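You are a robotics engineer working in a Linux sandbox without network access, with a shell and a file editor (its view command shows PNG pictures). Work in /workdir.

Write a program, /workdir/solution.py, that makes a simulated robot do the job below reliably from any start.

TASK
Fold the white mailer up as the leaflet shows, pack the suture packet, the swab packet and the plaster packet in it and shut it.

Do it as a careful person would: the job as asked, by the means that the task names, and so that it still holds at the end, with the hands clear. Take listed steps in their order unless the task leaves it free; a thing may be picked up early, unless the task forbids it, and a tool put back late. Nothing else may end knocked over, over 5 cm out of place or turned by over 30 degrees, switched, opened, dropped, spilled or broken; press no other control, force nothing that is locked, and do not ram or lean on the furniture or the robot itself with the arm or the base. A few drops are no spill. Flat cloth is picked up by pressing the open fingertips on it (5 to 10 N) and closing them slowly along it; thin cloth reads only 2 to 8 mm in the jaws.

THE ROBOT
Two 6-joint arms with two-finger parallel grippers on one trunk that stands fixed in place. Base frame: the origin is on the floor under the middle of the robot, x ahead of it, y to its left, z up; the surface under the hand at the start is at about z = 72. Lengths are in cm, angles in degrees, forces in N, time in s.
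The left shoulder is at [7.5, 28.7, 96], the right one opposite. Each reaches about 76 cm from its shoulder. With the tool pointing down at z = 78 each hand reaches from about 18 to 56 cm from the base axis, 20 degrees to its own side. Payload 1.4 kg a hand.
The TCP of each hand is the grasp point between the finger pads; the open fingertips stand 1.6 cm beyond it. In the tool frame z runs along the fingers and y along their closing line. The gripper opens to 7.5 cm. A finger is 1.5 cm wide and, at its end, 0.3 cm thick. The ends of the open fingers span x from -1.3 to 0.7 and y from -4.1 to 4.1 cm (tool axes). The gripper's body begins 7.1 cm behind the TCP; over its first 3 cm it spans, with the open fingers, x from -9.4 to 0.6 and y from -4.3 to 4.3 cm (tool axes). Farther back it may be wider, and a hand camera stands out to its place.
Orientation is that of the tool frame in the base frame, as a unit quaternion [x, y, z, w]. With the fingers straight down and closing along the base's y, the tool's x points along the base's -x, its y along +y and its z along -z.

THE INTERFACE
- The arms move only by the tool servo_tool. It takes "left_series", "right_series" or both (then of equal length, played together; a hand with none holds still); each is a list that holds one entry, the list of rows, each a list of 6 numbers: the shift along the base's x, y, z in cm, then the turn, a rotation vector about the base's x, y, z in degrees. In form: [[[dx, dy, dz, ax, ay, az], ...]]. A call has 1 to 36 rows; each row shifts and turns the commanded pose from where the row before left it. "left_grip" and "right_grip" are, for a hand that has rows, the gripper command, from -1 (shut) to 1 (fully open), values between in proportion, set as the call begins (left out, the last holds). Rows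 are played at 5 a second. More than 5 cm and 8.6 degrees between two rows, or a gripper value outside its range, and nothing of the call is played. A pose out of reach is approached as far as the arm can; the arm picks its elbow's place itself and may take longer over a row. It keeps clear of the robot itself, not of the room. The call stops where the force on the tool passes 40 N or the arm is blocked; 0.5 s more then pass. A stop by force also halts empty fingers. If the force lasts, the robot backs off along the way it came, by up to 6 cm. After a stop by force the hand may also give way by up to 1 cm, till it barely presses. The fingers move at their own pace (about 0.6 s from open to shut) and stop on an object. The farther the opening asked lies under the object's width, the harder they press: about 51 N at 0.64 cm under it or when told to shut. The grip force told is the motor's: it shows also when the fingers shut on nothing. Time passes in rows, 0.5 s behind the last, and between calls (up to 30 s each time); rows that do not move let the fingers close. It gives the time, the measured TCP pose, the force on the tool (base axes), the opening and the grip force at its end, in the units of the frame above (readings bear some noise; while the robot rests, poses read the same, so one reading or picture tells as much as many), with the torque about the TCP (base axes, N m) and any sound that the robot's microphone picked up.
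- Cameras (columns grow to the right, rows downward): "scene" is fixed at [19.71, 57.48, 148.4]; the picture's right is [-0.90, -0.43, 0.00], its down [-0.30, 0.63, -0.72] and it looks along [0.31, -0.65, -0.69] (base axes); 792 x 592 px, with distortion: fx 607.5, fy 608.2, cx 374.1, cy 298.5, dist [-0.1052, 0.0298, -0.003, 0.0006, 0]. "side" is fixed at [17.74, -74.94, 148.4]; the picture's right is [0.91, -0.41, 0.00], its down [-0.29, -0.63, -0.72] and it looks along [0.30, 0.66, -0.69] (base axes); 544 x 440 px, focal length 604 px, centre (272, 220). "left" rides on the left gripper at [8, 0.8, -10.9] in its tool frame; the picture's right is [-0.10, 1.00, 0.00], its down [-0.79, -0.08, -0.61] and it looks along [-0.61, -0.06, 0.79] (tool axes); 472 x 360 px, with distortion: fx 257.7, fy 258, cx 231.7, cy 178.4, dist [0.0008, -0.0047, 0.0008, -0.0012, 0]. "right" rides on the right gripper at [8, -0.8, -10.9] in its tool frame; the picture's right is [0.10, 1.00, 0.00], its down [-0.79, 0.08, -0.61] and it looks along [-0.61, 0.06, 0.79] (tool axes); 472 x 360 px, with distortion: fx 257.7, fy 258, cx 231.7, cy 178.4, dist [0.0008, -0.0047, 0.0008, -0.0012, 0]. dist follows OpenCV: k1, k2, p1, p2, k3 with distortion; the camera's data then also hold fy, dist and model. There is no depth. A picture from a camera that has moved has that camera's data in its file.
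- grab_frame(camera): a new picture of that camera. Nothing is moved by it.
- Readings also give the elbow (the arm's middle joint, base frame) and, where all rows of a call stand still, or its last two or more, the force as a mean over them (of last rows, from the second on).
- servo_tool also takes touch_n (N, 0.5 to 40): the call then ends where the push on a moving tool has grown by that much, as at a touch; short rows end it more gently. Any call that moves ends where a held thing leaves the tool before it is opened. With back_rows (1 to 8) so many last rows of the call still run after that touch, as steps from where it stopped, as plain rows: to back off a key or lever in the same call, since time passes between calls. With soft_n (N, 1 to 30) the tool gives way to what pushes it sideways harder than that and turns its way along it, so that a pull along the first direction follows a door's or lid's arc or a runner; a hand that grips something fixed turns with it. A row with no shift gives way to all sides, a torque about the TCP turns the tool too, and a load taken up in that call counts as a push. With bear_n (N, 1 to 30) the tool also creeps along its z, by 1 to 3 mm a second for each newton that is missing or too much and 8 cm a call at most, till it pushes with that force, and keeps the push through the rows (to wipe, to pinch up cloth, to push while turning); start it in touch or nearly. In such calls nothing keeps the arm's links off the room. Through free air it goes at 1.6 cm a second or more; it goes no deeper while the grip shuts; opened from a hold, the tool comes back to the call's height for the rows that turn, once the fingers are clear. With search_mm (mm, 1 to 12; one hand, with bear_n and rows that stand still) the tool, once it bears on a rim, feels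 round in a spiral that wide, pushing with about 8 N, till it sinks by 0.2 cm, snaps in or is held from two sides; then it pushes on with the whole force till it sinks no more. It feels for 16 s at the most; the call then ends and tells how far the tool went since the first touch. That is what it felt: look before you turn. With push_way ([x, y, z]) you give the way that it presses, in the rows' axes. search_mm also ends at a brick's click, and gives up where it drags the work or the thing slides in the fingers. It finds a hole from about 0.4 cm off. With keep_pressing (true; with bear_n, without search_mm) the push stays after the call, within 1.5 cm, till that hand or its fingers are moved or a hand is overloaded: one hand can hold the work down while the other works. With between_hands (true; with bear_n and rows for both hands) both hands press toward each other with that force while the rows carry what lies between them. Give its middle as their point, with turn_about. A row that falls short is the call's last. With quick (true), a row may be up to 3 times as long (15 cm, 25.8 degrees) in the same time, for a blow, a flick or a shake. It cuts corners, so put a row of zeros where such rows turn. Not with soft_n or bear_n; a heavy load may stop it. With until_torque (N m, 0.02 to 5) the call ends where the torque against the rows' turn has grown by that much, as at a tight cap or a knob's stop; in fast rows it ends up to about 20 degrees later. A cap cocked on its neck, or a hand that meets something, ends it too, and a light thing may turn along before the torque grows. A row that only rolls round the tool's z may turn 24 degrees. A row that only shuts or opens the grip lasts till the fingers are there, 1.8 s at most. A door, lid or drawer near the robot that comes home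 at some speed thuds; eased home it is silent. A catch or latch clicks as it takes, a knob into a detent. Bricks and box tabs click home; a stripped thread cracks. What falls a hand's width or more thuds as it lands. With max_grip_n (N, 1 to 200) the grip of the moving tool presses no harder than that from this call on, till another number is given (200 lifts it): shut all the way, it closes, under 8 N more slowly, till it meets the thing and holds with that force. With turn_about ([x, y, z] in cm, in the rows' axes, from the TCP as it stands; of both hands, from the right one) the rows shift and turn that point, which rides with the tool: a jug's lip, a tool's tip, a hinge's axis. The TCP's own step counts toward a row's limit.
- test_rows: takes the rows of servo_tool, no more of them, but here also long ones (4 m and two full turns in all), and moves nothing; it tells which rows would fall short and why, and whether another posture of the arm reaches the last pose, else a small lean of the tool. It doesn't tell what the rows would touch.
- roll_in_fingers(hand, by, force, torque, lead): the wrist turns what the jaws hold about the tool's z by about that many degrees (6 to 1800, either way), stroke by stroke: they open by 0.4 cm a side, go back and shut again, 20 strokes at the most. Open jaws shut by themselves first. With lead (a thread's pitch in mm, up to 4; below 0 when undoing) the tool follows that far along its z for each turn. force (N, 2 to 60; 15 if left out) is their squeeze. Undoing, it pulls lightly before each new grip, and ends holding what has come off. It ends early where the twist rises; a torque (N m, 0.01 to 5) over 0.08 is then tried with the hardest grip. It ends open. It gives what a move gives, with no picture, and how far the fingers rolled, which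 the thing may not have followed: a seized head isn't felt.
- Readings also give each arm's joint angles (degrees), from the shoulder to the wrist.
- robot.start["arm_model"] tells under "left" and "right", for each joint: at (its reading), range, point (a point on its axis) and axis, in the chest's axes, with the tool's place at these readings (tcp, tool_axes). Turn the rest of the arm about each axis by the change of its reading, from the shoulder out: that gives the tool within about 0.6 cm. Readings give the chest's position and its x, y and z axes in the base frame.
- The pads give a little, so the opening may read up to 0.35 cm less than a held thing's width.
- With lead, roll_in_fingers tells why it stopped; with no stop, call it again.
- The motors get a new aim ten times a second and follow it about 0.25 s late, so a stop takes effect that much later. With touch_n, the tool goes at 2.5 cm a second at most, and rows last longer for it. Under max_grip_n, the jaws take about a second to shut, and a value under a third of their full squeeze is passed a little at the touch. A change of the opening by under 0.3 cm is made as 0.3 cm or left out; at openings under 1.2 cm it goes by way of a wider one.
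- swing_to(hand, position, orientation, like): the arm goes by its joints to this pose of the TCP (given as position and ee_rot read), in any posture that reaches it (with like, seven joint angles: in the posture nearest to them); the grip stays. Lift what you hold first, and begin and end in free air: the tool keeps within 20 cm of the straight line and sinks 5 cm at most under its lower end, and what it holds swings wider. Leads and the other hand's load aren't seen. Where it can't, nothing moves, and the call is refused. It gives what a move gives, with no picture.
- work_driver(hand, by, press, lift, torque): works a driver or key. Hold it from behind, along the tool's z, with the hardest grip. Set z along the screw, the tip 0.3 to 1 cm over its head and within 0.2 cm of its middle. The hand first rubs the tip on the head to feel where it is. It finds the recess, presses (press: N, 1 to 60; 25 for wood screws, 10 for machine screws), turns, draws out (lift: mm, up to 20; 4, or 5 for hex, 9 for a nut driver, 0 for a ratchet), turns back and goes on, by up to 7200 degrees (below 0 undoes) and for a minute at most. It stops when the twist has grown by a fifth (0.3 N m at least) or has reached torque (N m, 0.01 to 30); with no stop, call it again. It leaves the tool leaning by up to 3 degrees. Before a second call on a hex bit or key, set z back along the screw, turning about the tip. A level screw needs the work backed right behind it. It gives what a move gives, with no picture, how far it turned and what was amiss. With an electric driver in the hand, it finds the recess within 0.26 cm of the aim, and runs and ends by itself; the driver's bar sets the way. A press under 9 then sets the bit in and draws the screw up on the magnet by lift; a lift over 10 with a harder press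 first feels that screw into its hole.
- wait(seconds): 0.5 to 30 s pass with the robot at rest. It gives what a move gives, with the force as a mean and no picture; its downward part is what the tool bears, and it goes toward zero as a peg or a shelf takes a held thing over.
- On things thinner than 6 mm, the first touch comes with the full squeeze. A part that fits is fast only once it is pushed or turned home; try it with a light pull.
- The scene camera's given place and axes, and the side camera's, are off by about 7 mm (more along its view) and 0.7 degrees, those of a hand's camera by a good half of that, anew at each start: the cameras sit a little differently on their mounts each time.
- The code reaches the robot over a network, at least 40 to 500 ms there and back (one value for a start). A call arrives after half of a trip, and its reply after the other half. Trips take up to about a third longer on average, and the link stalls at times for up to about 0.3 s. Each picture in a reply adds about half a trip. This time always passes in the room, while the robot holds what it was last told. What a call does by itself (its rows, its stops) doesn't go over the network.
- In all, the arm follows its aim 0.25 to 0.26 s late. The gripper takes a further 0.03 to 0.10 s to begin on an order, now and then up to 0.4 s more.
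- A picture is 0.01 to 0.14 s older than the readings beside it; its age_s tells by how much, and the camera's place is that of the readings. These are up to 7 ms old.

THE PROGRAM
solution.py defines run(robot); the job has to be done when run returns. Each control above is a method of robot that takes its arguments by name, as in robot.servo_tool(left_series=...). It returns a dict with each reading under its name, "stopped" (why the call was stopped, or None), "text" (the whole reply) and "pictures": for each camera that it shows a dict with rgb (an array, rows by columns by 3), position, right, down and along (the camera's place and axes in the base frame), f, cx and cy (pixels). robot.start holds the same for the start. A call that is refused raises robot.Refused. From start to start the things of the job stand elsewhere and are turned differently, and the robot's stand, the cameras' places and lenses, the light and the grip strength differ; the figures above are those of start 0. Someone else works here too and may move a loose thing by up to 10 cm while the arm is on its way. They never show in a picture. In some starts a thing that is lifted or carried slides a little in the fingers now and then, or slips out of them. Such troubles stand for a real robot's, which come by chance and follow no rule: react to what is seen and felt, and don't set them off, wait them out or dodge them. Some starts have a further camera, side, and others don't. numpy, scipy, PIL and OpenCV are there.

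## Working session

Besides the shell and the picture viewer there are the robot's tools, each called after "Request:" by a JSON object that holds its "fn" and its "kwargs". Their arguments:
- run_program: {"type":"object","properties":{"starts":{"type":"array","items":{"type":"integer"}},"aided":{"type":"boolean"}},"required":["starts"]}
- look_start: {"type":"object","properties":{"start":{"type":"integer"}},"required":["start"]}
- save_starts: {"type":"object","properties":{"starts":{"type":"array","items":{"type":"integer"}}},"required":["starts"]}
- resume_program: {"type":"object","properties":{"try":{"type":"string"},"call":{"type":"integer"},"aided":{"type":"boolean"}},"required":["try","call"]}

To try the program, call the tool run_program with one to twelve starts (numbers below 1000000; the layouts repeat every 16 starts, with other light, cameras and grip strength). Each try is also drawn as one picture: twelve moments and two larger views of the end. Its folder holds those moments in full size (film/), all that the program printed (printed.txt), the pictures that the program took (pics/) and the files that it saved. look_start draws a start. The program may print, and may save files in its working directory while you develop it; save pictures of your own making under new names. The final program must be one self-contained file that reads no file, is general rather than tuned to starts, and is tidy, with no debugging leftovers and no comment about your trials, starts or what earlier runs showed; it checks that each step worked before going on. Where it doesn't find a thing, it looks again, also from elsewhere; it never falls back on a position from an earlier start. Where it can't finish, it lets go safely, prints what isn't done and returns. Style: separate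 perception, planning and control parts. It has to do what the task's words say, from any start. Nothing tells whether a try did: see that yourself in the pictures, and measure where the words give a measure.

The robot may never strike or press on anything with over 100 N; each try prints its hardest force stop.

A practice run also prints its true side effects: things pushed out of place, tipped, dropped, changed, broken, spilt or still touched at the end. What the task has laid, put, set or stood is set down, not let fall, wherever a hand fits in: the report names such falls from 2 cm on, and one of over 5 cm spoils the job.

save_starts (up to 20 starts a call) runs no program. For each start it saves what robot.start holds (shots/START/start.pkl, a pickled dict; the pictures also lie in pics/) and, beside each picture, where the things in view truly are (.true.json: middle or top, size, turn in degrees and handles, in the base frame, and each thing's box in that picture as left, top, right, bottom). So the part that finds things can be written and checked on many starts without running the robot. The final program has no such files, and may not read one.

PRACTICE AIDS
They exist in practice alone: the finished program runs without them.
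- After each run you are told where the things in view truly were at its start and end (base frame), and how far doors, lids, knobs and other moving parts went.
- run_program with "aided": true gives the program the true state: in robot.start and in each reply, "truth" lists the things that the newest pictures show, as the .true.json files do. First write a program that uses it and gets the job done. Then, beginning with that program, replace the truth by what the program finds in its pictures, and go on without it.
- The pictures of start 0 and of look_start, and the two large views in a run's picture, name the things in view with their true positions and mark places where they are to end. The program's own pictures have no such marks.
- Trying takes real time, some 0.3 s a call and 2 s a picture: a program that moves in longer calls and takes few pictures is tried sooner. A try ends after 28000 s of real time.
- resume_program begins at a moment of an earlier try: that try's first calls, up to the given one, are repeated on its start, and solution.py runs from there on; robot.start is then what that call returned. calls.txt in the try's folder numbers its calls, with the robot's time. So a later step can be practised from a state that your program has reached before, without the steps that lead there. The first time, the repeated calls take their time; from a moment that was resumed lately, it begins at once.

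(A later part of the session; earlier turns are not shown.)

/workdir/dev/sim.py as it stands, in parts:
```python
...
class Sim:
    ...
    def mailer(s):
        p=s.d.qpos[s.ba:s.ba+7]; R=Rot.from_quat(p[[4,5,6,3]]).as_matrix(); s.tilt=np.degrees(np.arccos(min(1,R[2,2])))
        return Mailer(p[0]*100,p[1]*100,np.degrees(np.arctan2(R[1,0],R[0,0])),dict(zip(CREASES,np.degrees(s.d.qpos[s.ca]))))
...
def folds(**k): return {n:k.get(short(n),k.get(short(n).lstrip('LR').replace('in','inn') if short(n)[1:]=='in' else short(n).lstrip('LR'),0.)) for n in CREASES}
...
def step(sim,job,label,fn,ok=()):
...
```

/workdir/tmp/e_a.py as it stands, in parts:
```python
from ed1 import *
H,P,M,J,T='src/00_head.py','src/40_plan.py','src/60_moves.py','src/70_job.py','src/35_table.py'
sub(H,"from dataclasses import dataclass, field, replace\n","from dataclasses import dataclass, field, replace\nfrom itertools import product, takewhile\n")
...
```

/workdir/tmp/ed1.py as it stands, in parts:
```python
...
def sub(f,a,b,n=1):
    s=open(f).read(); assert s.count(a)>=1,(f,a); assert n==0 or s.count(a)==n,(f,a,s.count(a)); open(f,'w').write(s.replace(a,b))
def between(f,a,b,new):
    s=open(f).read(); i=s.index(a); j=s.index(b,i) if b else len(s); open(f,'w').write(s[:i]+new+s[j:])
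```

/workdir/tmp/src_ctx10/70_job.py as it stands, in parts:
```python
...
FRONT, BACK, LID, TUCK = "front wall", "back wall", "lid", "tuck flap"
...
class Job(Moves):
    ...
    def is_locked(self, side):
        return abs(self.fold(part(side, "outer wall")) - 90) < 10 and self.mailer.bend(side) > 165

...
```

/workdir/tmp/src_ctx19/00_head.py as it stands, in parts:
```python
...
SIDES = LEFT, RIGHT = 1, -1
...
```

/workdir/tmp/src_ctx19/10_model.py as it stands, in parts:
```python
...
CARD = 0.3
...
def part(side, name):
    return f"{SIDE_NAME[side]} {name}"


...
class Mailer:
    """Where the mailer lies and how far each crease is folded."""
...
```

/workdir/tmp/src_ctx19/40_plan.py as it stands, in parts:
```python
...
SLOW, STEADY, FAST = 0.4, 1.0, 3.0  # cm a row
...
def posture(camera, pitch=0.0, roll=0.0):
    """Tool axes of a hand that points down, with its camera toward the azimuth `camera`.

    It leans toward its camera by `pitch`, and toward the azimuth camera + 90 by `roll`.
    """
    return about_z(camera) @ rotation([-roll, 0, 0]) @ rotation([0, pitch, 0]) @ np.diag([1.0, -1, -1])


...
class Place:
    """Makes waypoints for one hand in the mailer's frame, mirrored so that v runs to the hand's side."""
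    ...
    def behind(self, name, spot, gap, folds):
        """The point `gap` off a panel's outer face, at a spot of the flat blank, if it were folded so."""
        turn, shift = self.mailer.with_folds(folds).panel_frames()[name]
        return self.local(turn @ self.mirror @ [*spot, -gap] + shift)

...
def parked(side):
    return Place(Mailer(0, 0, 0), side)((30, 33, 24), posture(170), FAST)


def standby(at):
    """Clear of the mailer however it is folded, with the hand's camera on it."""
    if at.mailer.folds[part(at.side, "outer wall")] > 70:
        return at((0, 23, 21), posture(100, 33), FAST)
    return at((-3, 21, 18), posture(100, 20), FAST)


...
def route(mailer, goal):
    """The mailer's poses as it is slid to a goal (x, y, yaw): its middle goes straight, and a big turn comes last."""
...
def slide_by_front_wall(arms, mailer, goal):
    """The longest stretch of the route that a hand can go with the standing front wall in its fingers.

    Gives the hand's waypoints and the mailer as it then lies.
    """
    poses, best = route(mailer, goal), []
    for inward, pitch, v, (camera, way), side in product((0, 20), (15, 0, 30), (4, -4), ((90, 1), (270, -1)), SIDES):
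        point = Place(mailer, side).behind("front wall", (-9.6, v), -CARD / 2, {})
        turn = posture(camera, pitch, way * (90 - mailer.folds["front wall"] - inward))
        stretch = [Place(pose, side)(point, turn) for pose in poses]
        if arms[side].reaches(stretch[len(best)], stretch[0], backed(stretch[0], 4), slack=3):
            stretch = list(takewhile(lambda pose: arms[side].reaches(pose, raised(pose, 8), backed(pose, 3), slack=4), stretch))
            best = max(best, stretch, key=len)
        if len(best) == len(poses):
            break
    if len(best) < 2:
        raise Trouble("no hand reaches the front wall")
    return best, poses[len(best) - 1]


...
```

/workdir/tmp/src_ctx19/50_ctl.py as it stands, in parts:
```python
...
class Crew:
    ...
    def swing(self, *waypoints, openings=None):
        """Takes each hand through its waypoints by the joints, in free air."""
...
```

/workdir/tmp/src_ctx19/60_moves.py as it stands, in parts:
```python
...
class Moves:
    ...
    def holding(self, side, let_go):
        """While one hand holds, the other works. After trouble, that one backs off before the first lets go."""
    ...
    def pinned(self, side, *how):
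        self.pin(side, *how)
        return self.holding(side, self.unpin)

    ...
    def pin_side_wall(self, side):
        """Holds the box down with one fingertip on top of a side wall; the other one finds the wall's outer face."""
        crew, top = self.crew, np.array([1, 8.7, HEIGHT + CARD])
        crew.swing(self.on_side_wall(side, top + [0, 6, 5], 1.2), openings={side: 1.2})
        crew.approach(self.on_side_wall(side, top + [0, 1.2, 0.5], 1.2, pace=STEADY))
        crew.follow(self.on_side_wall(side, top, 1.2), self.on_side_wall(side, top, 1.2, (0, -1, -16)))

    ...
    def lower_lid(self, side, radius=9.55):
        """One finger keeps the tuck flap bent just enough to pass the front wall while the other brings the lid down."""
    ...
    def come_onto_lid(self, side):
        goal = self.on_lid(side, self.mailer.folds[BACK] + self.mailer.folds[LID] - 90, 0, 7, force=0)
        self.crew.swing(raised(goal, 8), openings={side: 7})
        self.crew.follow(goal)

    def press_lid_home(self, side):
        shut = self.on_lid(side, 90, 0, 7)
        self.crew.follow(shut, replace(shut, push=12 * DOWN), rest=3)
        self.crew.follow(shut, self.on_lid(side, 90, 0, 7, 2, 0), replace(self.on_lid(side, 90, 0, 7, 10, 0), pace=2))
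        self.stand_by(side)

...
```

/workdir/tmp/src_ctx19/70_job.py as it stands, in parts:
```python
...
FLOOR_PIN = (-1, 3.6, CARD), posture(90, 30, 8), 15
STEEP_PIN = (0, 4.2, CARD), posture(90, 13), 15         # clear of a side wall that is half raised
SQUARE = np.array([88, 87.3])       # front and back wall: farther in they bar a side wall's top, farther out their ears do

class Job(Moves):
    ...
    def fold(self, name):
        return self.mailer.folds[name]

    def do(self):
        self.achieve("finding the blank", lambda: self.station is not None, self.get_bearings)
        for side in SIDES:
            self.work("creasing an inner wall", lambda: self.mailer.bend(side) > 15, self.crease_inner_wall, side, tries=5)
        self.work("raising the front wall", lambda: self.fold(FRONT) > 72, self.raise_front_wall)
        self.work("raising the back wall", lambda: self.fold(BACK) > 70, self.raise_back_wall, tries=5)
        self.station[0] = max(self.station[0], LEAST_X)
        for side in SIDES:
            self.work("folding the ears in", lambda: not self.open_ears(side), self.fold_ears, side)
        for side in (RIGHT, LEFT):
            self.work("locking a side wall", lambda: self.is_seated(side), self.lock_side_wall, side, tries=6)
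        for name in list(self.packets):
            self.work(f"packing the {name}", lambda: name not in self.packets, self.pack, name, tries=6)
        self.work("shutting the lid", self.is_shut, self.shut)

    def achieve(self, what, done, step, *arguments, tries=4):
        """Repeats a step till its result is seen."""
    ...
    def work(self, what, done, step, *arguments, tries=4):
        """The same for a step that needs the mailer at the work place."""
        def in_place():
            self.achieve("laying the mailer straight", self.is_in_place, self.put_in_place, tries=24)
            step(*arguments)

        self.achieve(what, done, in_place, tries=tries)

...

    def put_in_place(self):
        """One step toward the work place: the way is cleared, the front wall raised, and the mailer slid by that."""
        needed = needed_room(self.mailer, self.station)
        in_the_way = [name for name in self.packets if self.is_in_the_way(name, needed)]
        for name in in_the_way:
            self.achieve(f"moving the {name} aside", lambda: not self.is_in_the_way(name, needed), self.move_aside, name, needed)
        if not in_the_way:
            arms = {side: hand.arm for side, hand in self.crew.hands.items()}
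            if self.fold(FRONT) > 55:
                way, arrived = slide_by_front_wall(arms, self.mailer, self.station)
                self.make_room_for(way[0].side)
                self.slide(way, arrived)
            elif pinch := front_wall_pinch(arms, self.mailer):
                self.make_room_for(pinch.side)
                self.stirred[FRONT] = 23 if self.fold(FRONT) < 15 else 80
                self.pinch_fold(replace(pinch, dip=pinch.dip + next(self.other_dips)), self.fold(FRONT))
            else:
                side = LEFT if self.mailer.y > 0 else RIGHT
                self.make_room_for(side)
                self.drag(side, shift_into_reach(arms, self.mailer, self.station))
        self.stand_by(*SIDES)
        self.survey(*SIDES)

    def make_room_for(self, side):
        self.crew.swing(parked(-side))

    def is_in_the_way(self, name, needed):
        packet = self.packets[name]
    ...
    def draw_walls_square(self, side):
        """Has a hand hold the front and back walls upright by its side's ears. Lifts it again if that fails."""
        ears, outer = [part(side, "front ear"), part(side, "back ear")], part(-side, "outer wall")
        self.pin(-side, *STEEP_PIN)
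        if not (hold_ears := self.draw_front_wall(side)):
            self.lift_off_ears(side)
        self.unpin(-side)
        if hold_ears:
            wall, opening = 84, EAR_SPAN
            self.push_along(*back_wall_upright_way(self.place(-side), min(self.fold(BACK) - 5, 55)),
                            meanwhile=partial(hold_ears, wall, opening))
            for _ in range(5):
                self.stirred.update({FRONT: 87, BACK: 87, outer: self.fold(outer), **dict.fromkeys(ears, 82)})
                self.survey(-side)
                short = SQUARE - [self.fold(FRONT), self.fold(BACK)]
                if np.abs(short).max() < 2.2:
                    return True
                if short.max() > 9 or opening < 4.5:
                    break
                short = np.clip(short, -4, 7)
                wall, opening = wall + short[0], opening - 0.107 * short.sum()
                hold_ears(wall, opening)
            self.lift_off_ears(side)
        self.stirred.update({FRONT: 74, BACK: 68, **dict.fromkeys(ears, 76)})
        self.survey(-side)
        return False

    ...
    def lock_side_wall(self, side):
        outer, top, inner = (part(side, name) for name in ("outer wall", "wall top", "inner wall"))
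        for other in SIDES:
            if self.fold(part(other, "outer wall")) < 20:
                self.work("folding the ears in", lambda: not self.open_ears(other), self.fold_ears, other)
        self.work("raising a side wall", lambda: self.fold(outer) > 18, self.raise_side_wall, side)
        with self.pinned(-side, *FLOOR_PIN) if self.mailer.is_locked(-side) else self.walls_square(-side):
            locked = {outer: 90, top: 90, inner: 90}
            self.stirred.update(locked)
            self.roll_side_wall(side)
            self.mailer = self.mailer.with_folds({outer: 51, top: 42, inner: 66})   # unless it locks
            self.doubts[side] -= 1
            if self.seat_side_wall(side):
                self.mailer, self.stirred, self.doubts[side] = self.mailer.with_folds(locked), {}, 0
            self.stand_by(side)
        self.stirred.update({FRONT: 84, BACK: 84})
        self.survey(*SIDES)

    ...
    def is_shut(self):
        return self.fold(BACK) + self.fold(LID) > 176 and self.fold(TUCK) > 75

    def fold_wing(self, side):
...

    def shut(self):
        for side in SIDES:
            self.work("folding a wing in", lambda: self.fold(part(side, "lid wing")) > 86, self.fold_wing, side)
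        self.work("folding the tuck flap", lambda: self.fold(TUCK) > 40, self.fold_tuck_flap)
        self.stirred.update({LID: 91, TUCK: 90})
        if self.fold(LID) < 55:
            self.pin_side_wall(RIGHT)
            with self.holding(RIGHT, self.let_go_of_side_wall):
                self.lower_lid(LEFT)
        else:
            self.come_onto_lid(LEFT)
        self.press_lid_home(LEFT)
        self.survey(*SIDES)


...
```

```bash
cd /workdir; cat > tmp/ed2.py <<'EOF'
from ed1 import *
J='src/70_job.py'; P='src/40_plan.py'
sub(J,'''SQUARE = np.array([88, 87.3])       # front and back wall: farther in they bar a side wall's top, farther out their ears do''',
'''LIGHT_PIN = *FLOOR_PIN[:2], 12                          # leaves room under the force limit for the jolts of locking
SQUARE = np.array([88, 87.3])       # front and back wall: if they lean farther out, their ears bar a side wall''')
sub(J,'''                short = SQUARE - [self.fold(FRONT), self.fold(BACK)]
                if np.abs(short).max() < 2.2:
                    return True
                if short.max() > 9 or opening < 4.5:
                    break
                short = np.clip(short, -4, 7)
''','''                short = np.maximum(SQUARE - [self.fold(FRONT), self.fold(BACK)], 0)
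                if short.max() < 2.2:
                    return True
                if short.max() > 9 or opening < 4.5:
                    break
                short = np.minimum(short, 7)
''')
sub(J,'''        with self.pinned(-side, *FLOOR_PIN) if self.mailer.is_locked(-side) else''','''        with self.pinned(-side, *LIGHT_PIN) if self.mailer.is_locked(-side) else''')
sub(J,'''        self.work("shutting the lid", self.is_shut, self.shut)''','''        self.achieve("shutting the lid", self.is_shut, self.shut)''')
sub(J,'''            self.achieve("laying the mailer straight", self.is_in_place, self.put_in_place, tries=24)
            step(*arguments)
''','''            self.lay_straight()
            step(*arguments)
''')
sub(J,'''    def put_in_place(self):''','''    def lay_straight(self):
        self.achieve("laying the mailer straight", self.is_in_place, self.put_in_place, tries=24)

    def put_in_place(self):''')
sub(J,'''        return self.fold(BACK) + self.fold(LID) > 176 and self.fold(TUCK) > 75
''','''        """The lid stays level only with its tuck flap inside."""
        return self.fold(BACK) + self.fold(LID) > 176
''')
between(J,'''    def shut(self):''','''        self.press_lid_home(LEFT)''','''    def shut(self):
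        if self.fold(LID) < 55:
            self.lay_straight()
            for side in SIDES:
                self.work("folding a wing in", lambda: self.fold(part(side, "lid wing")) > 86, self.fold_wing, side)
            self.work("folding the tuck flap", lambda: self.fold(TUCK) > 40, self.fold_tuck_flap)
            self.stirred.update({LID: 91, TUCK: 90})
            self.pin_side_wall(RIGHT)
            with self.holding(RIGHT, self.let_go_of_side_wall):
                self.lower_lid(LEFT)
        else:
            self.stirred[LID] = 91
            self.come_onto_lid(LEFT)
''')
sub(J,'''        self.crew.swing(parked(-side))

    def is_in_the_way''','''        self.crew.swing(out_of_the_way(-side))

    def is_in_the_way''')
sub(P,'''def standby(at):''','''def out_of_the_way(side):
    """Leaves the whole work place to the other arm."""
    return Place(Mailer(0, 0, 0), side)((29, 42, 24), posture(170), FAST)


def standby(at):''')
sub(P,'''    poses, best = route(mailer, goal), []
    for inward, pitch, v, (camera, way), side in product((0, 20), (15, 0, 30), (4, -4), ((90, 1), (270, -1)), SIDES):
        point = Place(mailer, side).behind("front wall", (-9.6, v), -CARD / 2, {})
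        turn = posture(camera, pitch, way * (90 - mailer.folds["front wall"] - inward))
        stretch = [Place(pose, side)(point, turn) for pose in poses]
''','''    poses, fold, best = route(mailer, goal), mailer.folds[FRONT], []
    sides = SIDES if mailer.y > -5 else SIDES[::-1]
    for inward, pitch, v, (camera, way), side in product((0, 20), (15, 0, 30), (4, -4), ((90, 1), (270, -1)), sides):
        free, held = (Place(mailer, side).behind(FRONT, (-9.6, v), -CARD / 2, {FRONT: now}) for now in (fold, fold + inward))
        turn = posture(camera, pitch, way * (90 - fold - inward))
        stretch = [Place(pose, side)(held if index else free, turn) for index, pose in enumerate(poses)]
''')
EOF
PYTHONPATH=tmp python3 tmp/ed2.py && python3 build.py dev/e8.py && cd tmp && timeout 550 python3 r3.py 3 w | tail -15; cat ../dev/e8.py
```

```text
3 t1902 x42 drag1 pin1,5.5,90,20 slide1>0 slide1>0 p13 p13 p13 FAIL shutting the lid {('lock_side_wall', 'fb2', 'fb2'): 1.3, ('lock_side_wall', 'fb2', 'fb3'): 1.3, ('lock_side_wall', 'fb2', 'fa2'): 1.4, ('lock_side_wall', 'fb2', 'fa3'): 1.4} box 9 ()
import time
_track=track_mailer
def track_mailer(views,before,stirred):
    t=time.process_time(); fit=_track(views,before,stirred); track_mailer.last=f'{len(views)}v {time.process_time()-t:.1f}s {fit.share:.2f}/{fit.expected.sum():.0f}'; return fit
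_survey=Job.survey
OVERRIDE=False
def _checked_survey(self,*sides):
    spy=self.crew.robot; lost=None
    try: _survey(self,*sides)
    except Trouble as e: lost=e
    if not spy.truth or getattr(spy.job,'frame',None) is None:
        spy.say(spy.n,'SEEN',track_mailer.last,self.mailer.pose,*[f'{short(n)}={v:.0f}' for n,v in self.mailer.folds.items() if abs(v)>3],'LOST' if lost else '')
        if lost: raise lost
        return
    T,M,ages=spy.true_mailer(),self.mailer,spy.ages(); d=(M.origin-T.origin)@about_z(T.yaw); dy=wrapped(M.yaw-T.yaw)
    far=SIDE_NAME[-sides[0]] if len(sides)==1 else '#'
    err={n:whole_fold(M,n)-whole_fold(T,n) for n in FLAPS if ages[n]<len(sides) and not n.startswith(far)}
    wrong=[n for n,e in err.items() if abs(e)>15]; off=np.linalg.norm(d)>.9 or abs(dy)>3.5
    spy.say(spy.n,'SEEN',track_mailer.last,f'd {d[0]:.2f} {d[1]:.2f} {dy:.1f}',*[f'{short(n)}{whole_fold(T,n):.0f}{e:+.0f}' for n,e in err.items() if abs(e)>3.5],'WRONG' if wrong or off else '','LOST' if lost else '')
    if OVERRIDE and (wrong or off or lost):
        self.mailer=replace(T,folds={n:T.folds[n] if ages[n]<len(sides) else M.folds[n] for n in CREASES}); self.stirred={}
    elif lost: raise lost
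Job.survey=_checked_survey
_take=Crew.take
def _timed_take(self,reply):
    if reply.get('t',0)>2000 and not getattr(self,'late',0): self.late=1; raise GiveUp('dev time limit')
    return _take(self,reply)
Crew.take=_timed_take
```

```bash
cd /workdir; cat dev/resume.txt; cp -r src tmp/src_ctx20
```

```text
050_start18 218 locking packing
```

Request:
{"fn": "run_program", "kwargs": {"starts": [96,97,100,101,102,103,104,107,108,109,110,111], "aided": true}}

```text
start 96: the program ran to its end; ended at 1312 s after 515 calls; force stops 0; side effects: none; picture: runs/057_start96/film.png
truly, at the start (base frame, cm): white mailer middle [43.9, -9.8, 72.1], turned -96.0 degrees; suture packet middle [37.3, 21.8, 72.8], turned -168.0 degrees; white mailer inside top [44.3, -9.9, 72.3], turned -96.0 degrees; swab packet middle [52.5, 19.5, 72.8], turned -168.0 degrees; plaster packet middle [55.4, -38.9, 72.8], turned -78.0 degrees; white mailer right front ear middle [34.3, -20.2, 72.1], turned to -0.0 degrees (shut 90.0, open 0.0); white mailer right outer wall middle [42.5, -22.3, 72.1], turned to -0.0 degrees (shut 90.0, open 0.0); white mailer right wall top middle [42.1, -25.7, 72.1], turned to 0.0 degrees (shut 90.0, open 0.0); white mailer front wall middle [35.5, -8.9, 72.1], turned to 0.0 degrees (shut 90.0, open 0.0); white mailer right inner wall middle [41.8, -29.1, 72.1], turned to 0.0 degrees (shut 90.0, open 0.0); white mailer left front ear middle [36.9, 2.4, 72.1], turned to -0.0 degrees (shut 90.0, open 0.0); white mailer right back ear middle [51.0, -22.1, 72.1], turned to 0.0 degrees (shut 90.0, open 0.0); white mailer left inner wall middle [46.1, 9.5, 72.1], turned to 0.0 degrees (shut 90.0, open 0.0); white mailer left wall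 top middle [45.7, 6.1, 72.1], turned to 0.0 degrees (shut 90.0, open 0.0); white mailer left outer wall middle [45.4, 2.6, 72.1], turned to -0.0 degrees (shut 90.0, open 0.0); white mailer back wall middle [52.5, -10.8, 72.1], turned to -0.0 degrees (shut 90.0, open 0.0)
truly, at the end (base frame, cm): white mailer middle [41.3, 1.5, 72.1], turned -87.0 degrees; suture packet middle [43.5, 1.6, 73.1], turned 93.0 degrees; white mailer inside top [41.7, 1.6, 72.3], turned -87.0 degrees; swab packet middle [43.4, 2.0, 74.7], turned 93.0 degrees; plaster packet middle [43.5, 1.7, 76.3], turned 92.0 degrees; suture hank middle [38.8, 41.1, 75.7], turned -90.0 degrees; suture hank middle [38.8, 44.1, 75.7], turned -90.0 degrees; suture hank middle [38.8, 47.1, 75.7], turned -90.0 degrees; suture hank middle [38.8, 50.1, 75.7], turned -90.0 degrees; hank block middle [38.8, 48.5, 73.4], turned -90.0 degrees; suture hank middle [38.8, 53.1, 75.7], turned -90.0 degrees; white mailer left wall top middle [40.8, 10.5, 78.5], turned to 81.5 degrees (shut 90.0, open 0.0); suture hank middle [38.8, 56.1, 75.7], turned -90.0 degrees; white mailer left front ear middle [37.7, 10.4, 75.2], turned to 89.5 degrees (shut 90.0, open 0.0); white mailer left outer wall middle [40.8, 10.9, 75.3], turned to 89.6 degrees (shut 90.0, open 0.0); white mailer right wall top middle [41.8, -7.5, 78.5], turned to 90.2 degrees (shut 90.0, open 0.0)
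truly, parts that move: white mailer right front ear turns from 90 (shut) to 0 (open) degrees: -0 at the start, -6.7 to 146.6 on the way, 89.5 at the end; white mailer right outer wall turns from 90 (shut) to 0 (open) degrees: -0 at the start, -3.2 to 90.4 on the way, 89.6 at the end; white mailer right wall top turns from 90 (shut) to 0 (open) degrees: 0 at the start, -5.4 to 98 on the way, 90.2 at the end; white mailer front wall turns from 90 (shut) to 0 (open) degrees: 0 at the start, 0 to 130.5 on the way, 89.2 at the end; white mailer right inner wall turns from 90 (shut) to 0 (open) degrees: 0 at the start, -0.1 to 108.5 on the way, 89.2 at the end; white mailer left front ear turns from 90 (shut) to 0 (open) degrees: -0 at the start, -0 to 145.8 on the way, 89.5 at the end; white mailer right back ear turns from 90 (shut) to 0 (open) degrees: 0 at the start, -10.3 to 145.6 on the way, 89.5 at the end; white mailer left inner wall turns from 90 (shut) to 0 (open) degrees: 0 at the start, 0 to 107.8 on the way, 97.7 at the end
packing the plaster packet: the plaster packet is not in the fingers
DONE

start 97: the program ran to its end; ended at 1405 s after 519 calls; force stops 1, the hardest at 40 N; side effects: none; picture: runs/057_start97/film.png
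truly, at the start (base frame, cm): white mailer middle [38.6, -18.8, 72.1], turned -83.0 degrees; suture packet middle [59.6, 19.8, 72.8], turned -78.0 degrees; white mailer inside top [39.0, -18.8, 72.3], turned -83.0 degrees; swab packet middle [58.6, 2.9, 72.8], turned 59.0 degrees; plaster packet middle [53.3, -44.8, 72.8], turned -49.0 degrees; suture hank middle [33.8, 45.1, 75.7], turned -90.0 degrees; suture hank middle [33.8, 42.1, 75.7], turned -90.0 degrees; suture hank middle [33.8, 48.1, 75.7], turned -90.0 degrees; suture hank middle [33.8, 39.1, 75.7], turned -90.0 degrees; suture hank middle [33.8, 51.1, 75.7], turned -90.0 degrees; suture hank middle [33.8, 36.1, 75.7], turned -90.0 degrees; hank block middle [33.8, 43.5, 73.4], turned -90.0 degrees; domed lid middle [48.3, 45.0, 75.5], turned -90.0 degrees; white mailer front wall middle [30.2, -19.8, 72.1], turned to 0.0 degrees (shut 90.0, open 0.0); white mailer right front ear middle [31.6, -31.1, 72.1], turned to -0.0 degrees (shut 90.0, open 0.0); white mailer right outer wall middle [40.1, -31.2, 72.1], turned to -0.0 degrees (shut 90.0, open 0.0)
truly, at the end (base frame, cm): white mailer middle [42.1, 0.8, 72.1], turned -92.0 degrees; suture packet middle [44.2, 1.2, 73.1], turned -92.0 degrees; swab packet middle [43.9, 1.5, 74.7], turned 87.0 degrees; plaster packet middle [43.5, 0.1, 76.3], turned 82.0 degrees; hank block middle [33.8, 43.5, 73.4], turned -90.0 degrees; domed lid middle [48.3, 45.0, 75.5], turned -90.0 degrees; white mailer left wall top middle [42.3, 9.8, 78.5], turned to 82.1 degrees (shut 90.0, open 0.0); white mailer right wall top middle [41.8, -8.2, 78.4], turned to 90.8 degrees (shut 90.0, open 0.0); white mailer left front ear middle [39.3, 9.9, 75.2], turned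 to 89.5 degrees (shut 90.0, open 0.0); white mailer left outer wall middle [42.3, 10.2, 75.3], turned to 89.6 degrees (shut 90.0, open 0.0); white mailer right front ear middle [38.8, -8.1, 75.2], turned to 89.5 degrees (shut 90.0, open 0.0); white mailer left inner wall middle [42.3, 9.5, 75.4], turned to 97.2 degrees (shut 90.0, open 0.0); white mailer right outer wall middle [41.8, -8.5, 75.3], turned to 89.6 degrees (shut 90.0, open 0.0); white mailer left lid wing middle [42.4, 8.9, 75.9], turned to 92.9 degrees (shut 90.0, open 0.0); white mailer right inner wall middle [41.9, -7.8, 75.3], turned to 88.6 degrees (shut 90.0, open 0.0); white mailer right lid wing middle [42.0, -7.2, 75.9], turned to 93.0 degrees (shut 90.0, open 0.0)
truly, parts that move: white mailer front wall turns from 90 (shut) to 0 (open) degrees: 0 at the start, 0 to 136.6 on the way, 89.2 at the end; white mailer right front ear turns from 90 (shut) to 0 (open) degrees: -0 at the start, -2.8 to 149.6 on the way, 89.5 at the end; white mailer right outer wall turns from 90 (shut) to 0 (open) degrees: -0 at the start, -2.7 to 90.4 on the way, 89.6 at the end; white mailer right wall top turns from 90 (shut) to 0 (open) degrees: 0 at the start, -5.5 to 98.1 on the way, 90.8 at the end; white mailer right inner wall turns from 90 (shut) to 0 (open) degrees: 0 at the start, 0 to 103.8 on the way, 88.6 at the end; white mailer left inner wall turns from 90 (shut) to 0 (open) degrees: 0 at the start, 0 to 109.8 on the way, 97.2 at the end; white mailer left wall top turns from 90 (shut) to 0 (open) degrees: 0 at the start, -5.4 to 98.2 on the way, 82.1 at the end; white mailer left outer wall turns from 90 (shut) to 0 (open) degrees: -0 at the start, -1.7 to 90.4 on the way, 89.6 at the end
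locking a side wall: stopped in row 1 (right hand): the force on the tool passed its limit at 40 N (the readings are from after the stop); the commanded pose is now the measured one
DONE

start 100: the program ran to its end; ended at 1384 s after 570 calls; force stops 0; side effects: none; picture: runs/057_start100/film.png
truly, at the start (base frame, cm): white mailer middle [50.7, -14.5, 72.1], turned 94.0 degrees; suture packet middle [48.2, 27.9, 72.8], turned 141.0 degrees; white mailer inside top [50.3, -14.5, 72.3], turned 94.0 degrees; swab packet middle [56.6, 14.3, 72.8], turned -147.0 degrees; plaster packet middle [36.8, -46.1, 72.8], turned -140.0 degrees; white mailer right lid wing middle [33.1, -5.0, 72.1], turned to 0.0 degrees (shut 90.0, open 0.0); white mailer tuck flap middle [25.7, -16.0, 72.1], turned to -0.0 degrees (shut 90.0, open 0.0); white mailer right back ear middle [41.5, -3.6, 72.1], turned to 0.0 degrees (shut 90.0, open 0.0); white mailer lid middle [33.7, -15.5, 72.1], turned to -0.0 degrees (shut 90.0, open 0.0); white mailer right inner wall middle [49.4, 4.9, 72.1], turned to 0.0 degrees (shut 90.0, open 0.0); white mailer left lid wing middle [34.4, -26.0, 72.1], turned to 0.0 degrees (shut 90.0, open 0.0); white mailer right wall top middle [49.6, 1.5, 72.1], turned to 0.0 degrees (shut 90.0, open 0.0); white mailer back wall middle [42.1, -15.0, 72.1], turned to -0.0 degrees (shut 90.0, open 0.0); white mailer right outer wall middle [49.9, -2.0, 72.1], turned to -0.0 degrees (shut 90.0, open 0.0); white mailer left back ear middle [43.0, -26.3, 72.1], turned to 0.0 degrees (shut 90.0, open 0.0); suture hank middle [28.8, 39.1, 75.7], turned -90.0 degrees
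truly, at the end (base frame, cm): white mailer middle [42.4, 1.5, 72.1], turned -89.0 degrees; suture packet middle [44.3, 2.0, 73.1], turned 90.0 degrees; white mailer inside top [42.8, 1.5, 72.3], turned -89.0 degrees; swab packet middle [44.1, 2.0, 74.7], turned 87.0 degrees; plaster packet middle [43.6, 1.8, 76.3], turned -90.0 degrees; suture hank middle [28.8, 39.1, 75.7], turned -90.0 degrees; suture hank middle [28.8, 42.1, 75.7], turned -90.0 degrees; suture hank middle [28.8, 45.1, 75.7], turned -90.0 degrees; suture hank middle [28.8, 48.1, 75.7], turned -90.0 degrees; hank block middle [28.8, 43.5, 73.4], turned -90.0 degrees; suture hank middle [28.8, 51.1, 75.7], turned -90.0 degrees; domed lid middle [43.3, 45.0, 75.5], turned -90.0 degrees; white mailer left wall top middle [42.2, 10.6, 78.5], turned to 80.9 degrees (shut 90.0, open 0.0); white mailer left front ear middle [39.2, 10.5, 75.2], turned to 89.5 degrees (shut 90.0, open 0.0); white mailer right wall top middle [42.5, -7.5, 78.4], turned to 92.5 degrees (shut 90.0, open 0.0); white mailer left outer wall middle [42.2, 10.9, 75.3], turned to 89.6 degrees (shut 90.0, open 0.0)
truly, parts that move: white mailer right lid wing turns from 90 (shut) to 0 (open) degrees: 0 at the start, 0 to 172 on the way, 92.8 at the end; white mailer tuck flap turns from 90 (shut) to 0 (open) degrees: -0 at the start, -0 to 127.6 on the way, 88.3 at the end; white mailer right back ear turns from 90 (shut) to 0 (open) degrees: 0 at the start, -12.6 to 147.7 on the way, 89.5 at the end; white mailer lid turns from 90 (shut) to 0 (open) degrees: -0 at the start, -16.6 to 91.3 on the way, 91.3 at the end; white mailer right inner wall turns from 90 (shut) to 0 (open) degrees: 0 at the start, -0.1 to 99.5 on the way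, 86.8 at the end; white mailer left lid wing turns from 90 (shut) to 0 (open) degrees: 0 at the start, -7 to 172 on the way, 93 at the end; white mailer right wall top turns from 90 (shut) to 0 (open) degrees: 0 at the start, -5.4 to 98.3 on the way, 92.5 at the end; white mailer back wall turns from 90 (shut) to 0 (open) degrees: -0 at the start, -0.1 to 143.2 on the way, 91.2 at the end
laying the mailer straight: stopped in row 15 (right hand): the arm was blocked (hand on something outside); the commanded pose is now the measured one
laying the mailer straight: stopped in row 4 (right hand): the arm was blocked; the commanded pose is now the measured one
laying the mailer straight: stopped in row 4 (right hand): the arm was blocked; the commanded pose is now the measured one
DONE

start 101: the program crashed; ended at 2003 s after 854 calls; force stops 0; side effects: none; picture: runs/057_start101/film.png
truly, at the start (base frame, cm): white mailer middle [40.7, 7.5, 72.1], turned -67.0 degrees; suture packet middle [37.7, 42.0, 72.8], turned -28.0 degrees; white mailer inside top [41.1, 7.7, 72.3], turned -67.0 degrees; swab packet middle [54.5, 36.7, 72.8], turned -62.0 degrees; plaster packet middle [52.9, -21.1, 72.8], turned -138.0 degrees; white mailer front wall middle [32.8, 4.1, 72.1], turned to 0.0 degrees (shut 90.0, open 0.0); white mailer right front ear middle [37.4, -6.3, 72.1], turned to -0.0 degrees (shut 90.0, open 0.0); white mailer left front ear middle [28.5, 14.6, 72.1], turned to -0.0 degrees (shut 90.0, open 0.0); white mailer right outer wall middle [45.6, -4.0, 72.1], turned to -0.0 degrees (shut 90.0, open 0.0); white mailer right wall top middle [47.0, -7.2, 72.1], turned to 0.0 degrees (shut 90.0, open 0.0); white mailer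 left outer wall middle [35.8, 19.0, 72.1], turned to -0.0 degrees (shut 90.0, open 0.0); white mailer left inner wall middle [33.1, 25.3, 72.1], turned to 0.0 degrees (shut 90.0, open 0.0); white mailer right inner wall middle [48.3, -10.4, 72.1], turned to 0.0 degrees (shut 90.0, open 0.0); white mailer left wall top middle [34.4, 22.2, 72.1], turned to 0.0 degrees (shut 90.0, open 0.0); white mailer back wall middle [48.6, 10.9, 72.1], turned to -0.0 degrees (shut 90.0, open 0.0); white mailer right back ear middle [52.9, 0.3, 72.1], turned to 0.0 degrees (shut 90.0, open 0.0)
truly, at the end (base frame, cm): white mailer middle [40.9, 0.1, 72.1], turned -95.0 degrees; suture packet middle [43.0, -0.1, 73.1], turned -95.0 degrees; white mailer inside top [41.3, 0.0, 72.3], turned -95.0 degrees; swab packet middle [42.8, 0.1, 74.7], turned -95.0 degrees; plaster packet middle [42.1, -1.4, 76.3], turned -95.0 degrees; suture hank middle [28.8, 54.1, 75.7], turned -90.0 degrees; suture hank middle [28.8, 57.1, 75.7], turned -90.0 degrees; white mailer right wall top middle [40.1, -8.9, 78.5], turned to 89.4 degrees (shut 90.0, open 0.0); white mailer left wall top middle [41.6, 9.1, 78.5], turned to 81.3 degrees (shut 90.0, open 0.0); white mailer left front ear middle [38.6, 9.3, 75.2], turned to 89.5 degrees (shut 90.0, open 0.0); white mailer right front ear middle [37.1, -8.6, 75.2], turned to 89.5 degrees (shut 90.0, open 0.0); white mailer right outer wall middle [40.1, -9.2, 75.3], turned to 89.6 degrees (shut 90.0, open 0.0); suture hank middle [28.8, 60.1, 75.7], turned -90.0 degrees; white mailer left outer wall middle [41.7, 9.4, 75.3], turned to 89.6 degrees (shut 90.0, open 0.0); white mailer right inner wall middle [40.1, -8.5, 75.4], turned to 90.0 degrees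 (shut 90.0, open 0.0); white mailer right lid wing middle [40.3, -8.1, 75.9], turned to 91.1 degrees (shut 90.0, open 0.0)
truly, parts that move: white mailer front wall turns from 90 (shut) to 0 (open) degrees: 0 at the start, 0 to 135 on the way, 89.2 at the end; white mailer right front ear turns from 90 (shut) to 0 (open) degrees: -0 at the start, -1.3 to 148.7 on the way, 89.5 at the end; white mailer left front ear turns from 90 (shut) to 0 (open) degrees: -0 at the start, -1.9 to 152 on the way, 89.5 at the end; white mailer right outer wall turns from 90 (shut) to 0 (open) degrees: -0 at the start, -3.7 to 90.4 on the way, 89.6 at the end; white mailer right wall top turns from 90 (shut) to 0 (open) degrees: 0 at the start, -5.7 to 98.3 on the way, 89.4 at the end; white mailer left outer wall turns from 90 (shut) to 0 (open) degrees: -0 at the start, -1.7 to 90.4 on the way, 89.6 at the end; white mailer left inner wall turns from 90 (shut) to 0 (open) degrees: 0 at the start, 0 to 109.4 on the way, 98 at the end; white mailer right inner wall turns from 90 (shut) to 0 (open) degrees: 0 at the start, -0.1 to 110.3 on the way, 90 at the end
raising a side wall: a hand fell short in row 4 (row 4: the arm would meet the other arm; short by 0.4 cm and 3.0 degrees)
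DONE
Traceback (most recent call last):
  File "solution.py", line 2377, in run
    with suppress(Trouble): job.crew.swing(*map(parked,SIDES),openings=dict.fromkeys(SIDES,OPEN))
                            ~~~~~~~~~~~~~~^^^^^^^^^^^^^^^^^^^^^^^^^^^^^^^^^^^^^^^^^^^^^^^^^^^^^^^
  File "solution.py", line 1448, in swing
    self.play(commands, openings, rest=2)
    ~~~~~~~~~^^^^^^^^^^^^^^^^^^^^^^^^^^^^
  File "solution.py", line 1428, in play
    if slipped_in := self.send(hands, np.array(rows), **options):
                     ~~~~~~~~~^^^^^^^^^^^^^^^^^^^^^^^^^^^^^^^^^^
  File "solution.py", line 1388, in send
    self.take(reply)
    ~~~~~~~~~^^^^^^^
  File "solution.py", line 2405, in _timed_take
    if reply.get('t',0)>2000 and not getattr(self,'late',0): self.late=1; raise GiveUp('dev time limit')
                                                                          ^^^^^^^^^^^^^^^^^^^^^^^^^^^^^^
<run_path>.GiveUp: dev time limit

start 102: the program ran to its end; ended at 1060 s after 475 calls; force stops 2, the hardest at 40 N; side effects: sj hank tipped; sj hank was pushed out of place; picture: runs/057_start102/film.png
truly, at the start (base frame, cm): white mailer middle [45.1, -14.3, 72.1], turned -153.0 degrees; suture packet middle [40.0, 10.7, 72.8], turned 24.0 degrees; white mailer inside top [45.3, -14.6, 72.3], turned -153.0 degrees; swab packet middle [53.5, 21.8, 72.8], turned -125.0 degrees; plaster packet middle [38.5, -48.3, 72.8], turned 135.0 degrees; white mailer right back ear middle [38.9, -27.0, 72.1], turned to 0.0 degrees (shut 90.0, open 0.0); white mailer right wall top middle [30.9, -21.7, 72.1], turned to -0.0 degrees (shut 90.0, open 0.0); white mailer right inner wall middle [27.9, -23.2, 72.1], turned to -0.0 degrees (shut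 90.0, open 0.0); white mailer right outer wall middle [34.0, -20.0, 72.1], turned to -0.0 degrees (shut 90.0, open 0.0); white mailer right lid wing middle [43.6, -34.2, 72.1], turned to 0.0 degrees (shut 90.0, open 0.0); white mailer back wall middle [49.0, -21.9, 72.1], turned to -0.0 degrees (shut 90.0, open 0.0); white mailer front wall middle [41.2, -6.7, 72.1], turned to 0.0 degrees (shut 90.0, open 0.0); white mailer right front ear middle [31.1, -12.1, 72.1], turned to -0.0 degrees (shut 90.0, open 0.0); white mailer lid middle [52.9, -29.3, 72.1], turned to -0.0 degrees (shut 90.0, open 0.0); white mailer left front ear middle [51.3, -1.6, 72.1], turned to -0.0 degrees (shut 90.0, open 0.0); white mailer tuck flap middle [56.6, -36.4, 72.1], turned to -0.0 degrees (shut 90.0, open 0.0)
truly, at the end (base frame, cm): white mailer middle [40.8, 0.8, 72.1], turned -91.0 degrees; suture packet middle [42.8, 1.2, 73.1], turned -92.0 degrees; white mailer inside top [41.2, 0.8, 72.3], turned -91.0 degrees; swab packet middle [59.6, 22.2, 72.8], turned -173.0 degrees; plaster packet middle [38.5, -48.3, 72.8], turned 135.0 degrees; suture hank middle [39.3, 39.0, 75.7], turned -86.0 degrees; suture hank middle [39.1, 42.0, 75.7], turned -86.0 degrees; suture hank middle [38.9, 45.0, 75.7], turned -86.0 degrees; suture hank middle [38.8, 48.0, 75.7], turned -86.0 degrees; hank block middle [38.9, 43.4, 73.4], turned -87.0 degrees; suture hank middle [38.6, 51.0, 75.7], turned -86.0 degrees; suture hank middle [45.9, 38.9, 72.2], turned -10.0 degrees; white mailer left lid wing middle [46.6, 11.2, 83.7], turned to -1.4 degrees (shut 90.0, open 0.0); white mailer right lid wing middle [46.2, -9.8, 83.7], turned to 0.3 degrees (shut 90.0, open 0.0); white mailer left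 wall top middle [41.0, 9.8, 78.5], turned to 80.8 degrees (shut 90.0, open 0.0); white mailer right wall top middle [40.7, -8.2, 78.5], turned to 82.0 degrees (shut 90.0, open 0.0)
truly, parts that move: white mailer right back ear turns from 90 (shut) to 0 (open) degrees: 0 at the start, -3.8 to 141.7 on the way, 89.5 at the end; white mailer right wall top turns from 90 (shut) to 0 (open) degrees: -0 at the start, -5.3 to 98.5 on the way, 82 at the end; white mailer right inner wall turns from 90 (shut) to 0 (open) degrees: -0 at the start, -0 to 109 on the way, 97.3 at the end; white mailer right outer wall turns from 90 (shut) to 0 (open) degrees: -0 at the start, -3.6 to 90.4 on the way, 89.6 at the end; white mailer right lid wing turns from 90 (shut) to 0 (open) degrees: 0 at the start, 0 to 0.4 on the way, 0.3 at the end; white mailer back wall turns from 90 (shut) to 0 (open) degrees: -0 at the start, -0.1 to 137.5 on the way, 89.3 at the end; white mailer front wall turns from 90 (shut) to 0 (open) degrees: 0 at the start, 0 to 137 on the way, 89.3 at the end; white mailer right front ear turns from 90 (shut) to 0 (open) degrees: -0 at the start, -4.5 to 149.9 on the way, 89.5 at the end
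laying the mailer straight: stopped in row 13 (right hand): the force on the tool passed its limit at 40 N (the readings are from after the stop); the commanded pose is now the measured one
packing the swab packet: the swab packet is not in the fingers
packing the swab packet: stopped in row 19 (left hand): the arm was blocked; the commanded pose is now the measured one
packing the swab packet: stopped in row 7 (left hand): the force on the tool passed its limit at 40 N (the readings are from after the stop); the commanded pose is now the measured one
packing the swab packet: stopped in row 23 (left hand): the arm was blocked; the commanded pose is now the measured one
packing the swab packet: stopped in row 23 (left hand): the arm was blocked; the commanded pose is now the measured one
packing the swab packet: stopped in row 23 (left hand): the arm was blocked; the commanded pose is now the measured one
GAVE UP packing the swab packet

start 103: the program ran to its end; ended at 1286 s after 493 calls; force stops 0; side effects: none; picture: runs/057_start103/film.png
truly, at the start (base frame, cm): white mailer middle [38.3, -6.4, 72.1], turned -110.0 degrees; suture packet middle [30.8, 24.3, 72.8], turned 155.0 degrees; white mailer inside top [38.7, -6.6, 72.3], turned -110.0 degrees; swab packet middle [50.4, 27.7, 72.8], turned 53.0 degrees; plaster packet middle [54.0, -43.2, 72.8], turned -11.0 degrees; white mailer right outer wall middle [34.1, -18.2, 72.1], turned to -0.0 degrees (shut 90.0, open 0.0); white mailer right wall top middle [33.0, -21.5, 72.1], turned to 0.0 degrees (shut 90.0, open 0.0); white mailer right back ear middle [42.4, -20.0, 72.1], turned to 0.0 degrees (shut 90.0, open 0.0); white mailer right inner wall middle [31.8, -24.7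, 72.1], turned to 0.0 degrees (shut 90.0, open 0.0); white mailer right front ear middle [26.6, -14.3, 72.1], turned to -0.0 degrees (shut 90.0, open 0.0); white mailer back wall middle [46.4, -9.3, 72.1], turned to -0.0 degrees (shut 90.0, open 0.0); white mailer front wall middle [30.3, -3.6, 72.1], turned to 0.0 degrees (shut 90.0, open 0.0); white mailer right lid wing middle [50.8, -22.0, 72.1], turned to 0.0 degrees (shut 90.0, open 0.0); white mailer left front ear middle [34.2, 7.1, 72.1], turned to -0.0 degrees (shut 90.0, open 0.0); white mailer lid middle [54.3, -12.1, 72.1], turned to -0.0 degrees (shut 90.0, open 0.0); white mailer left outer wall middle [42.5, 5.3, 72.1], turned to -0.0 degrees (shut 90.0, open 0.0)
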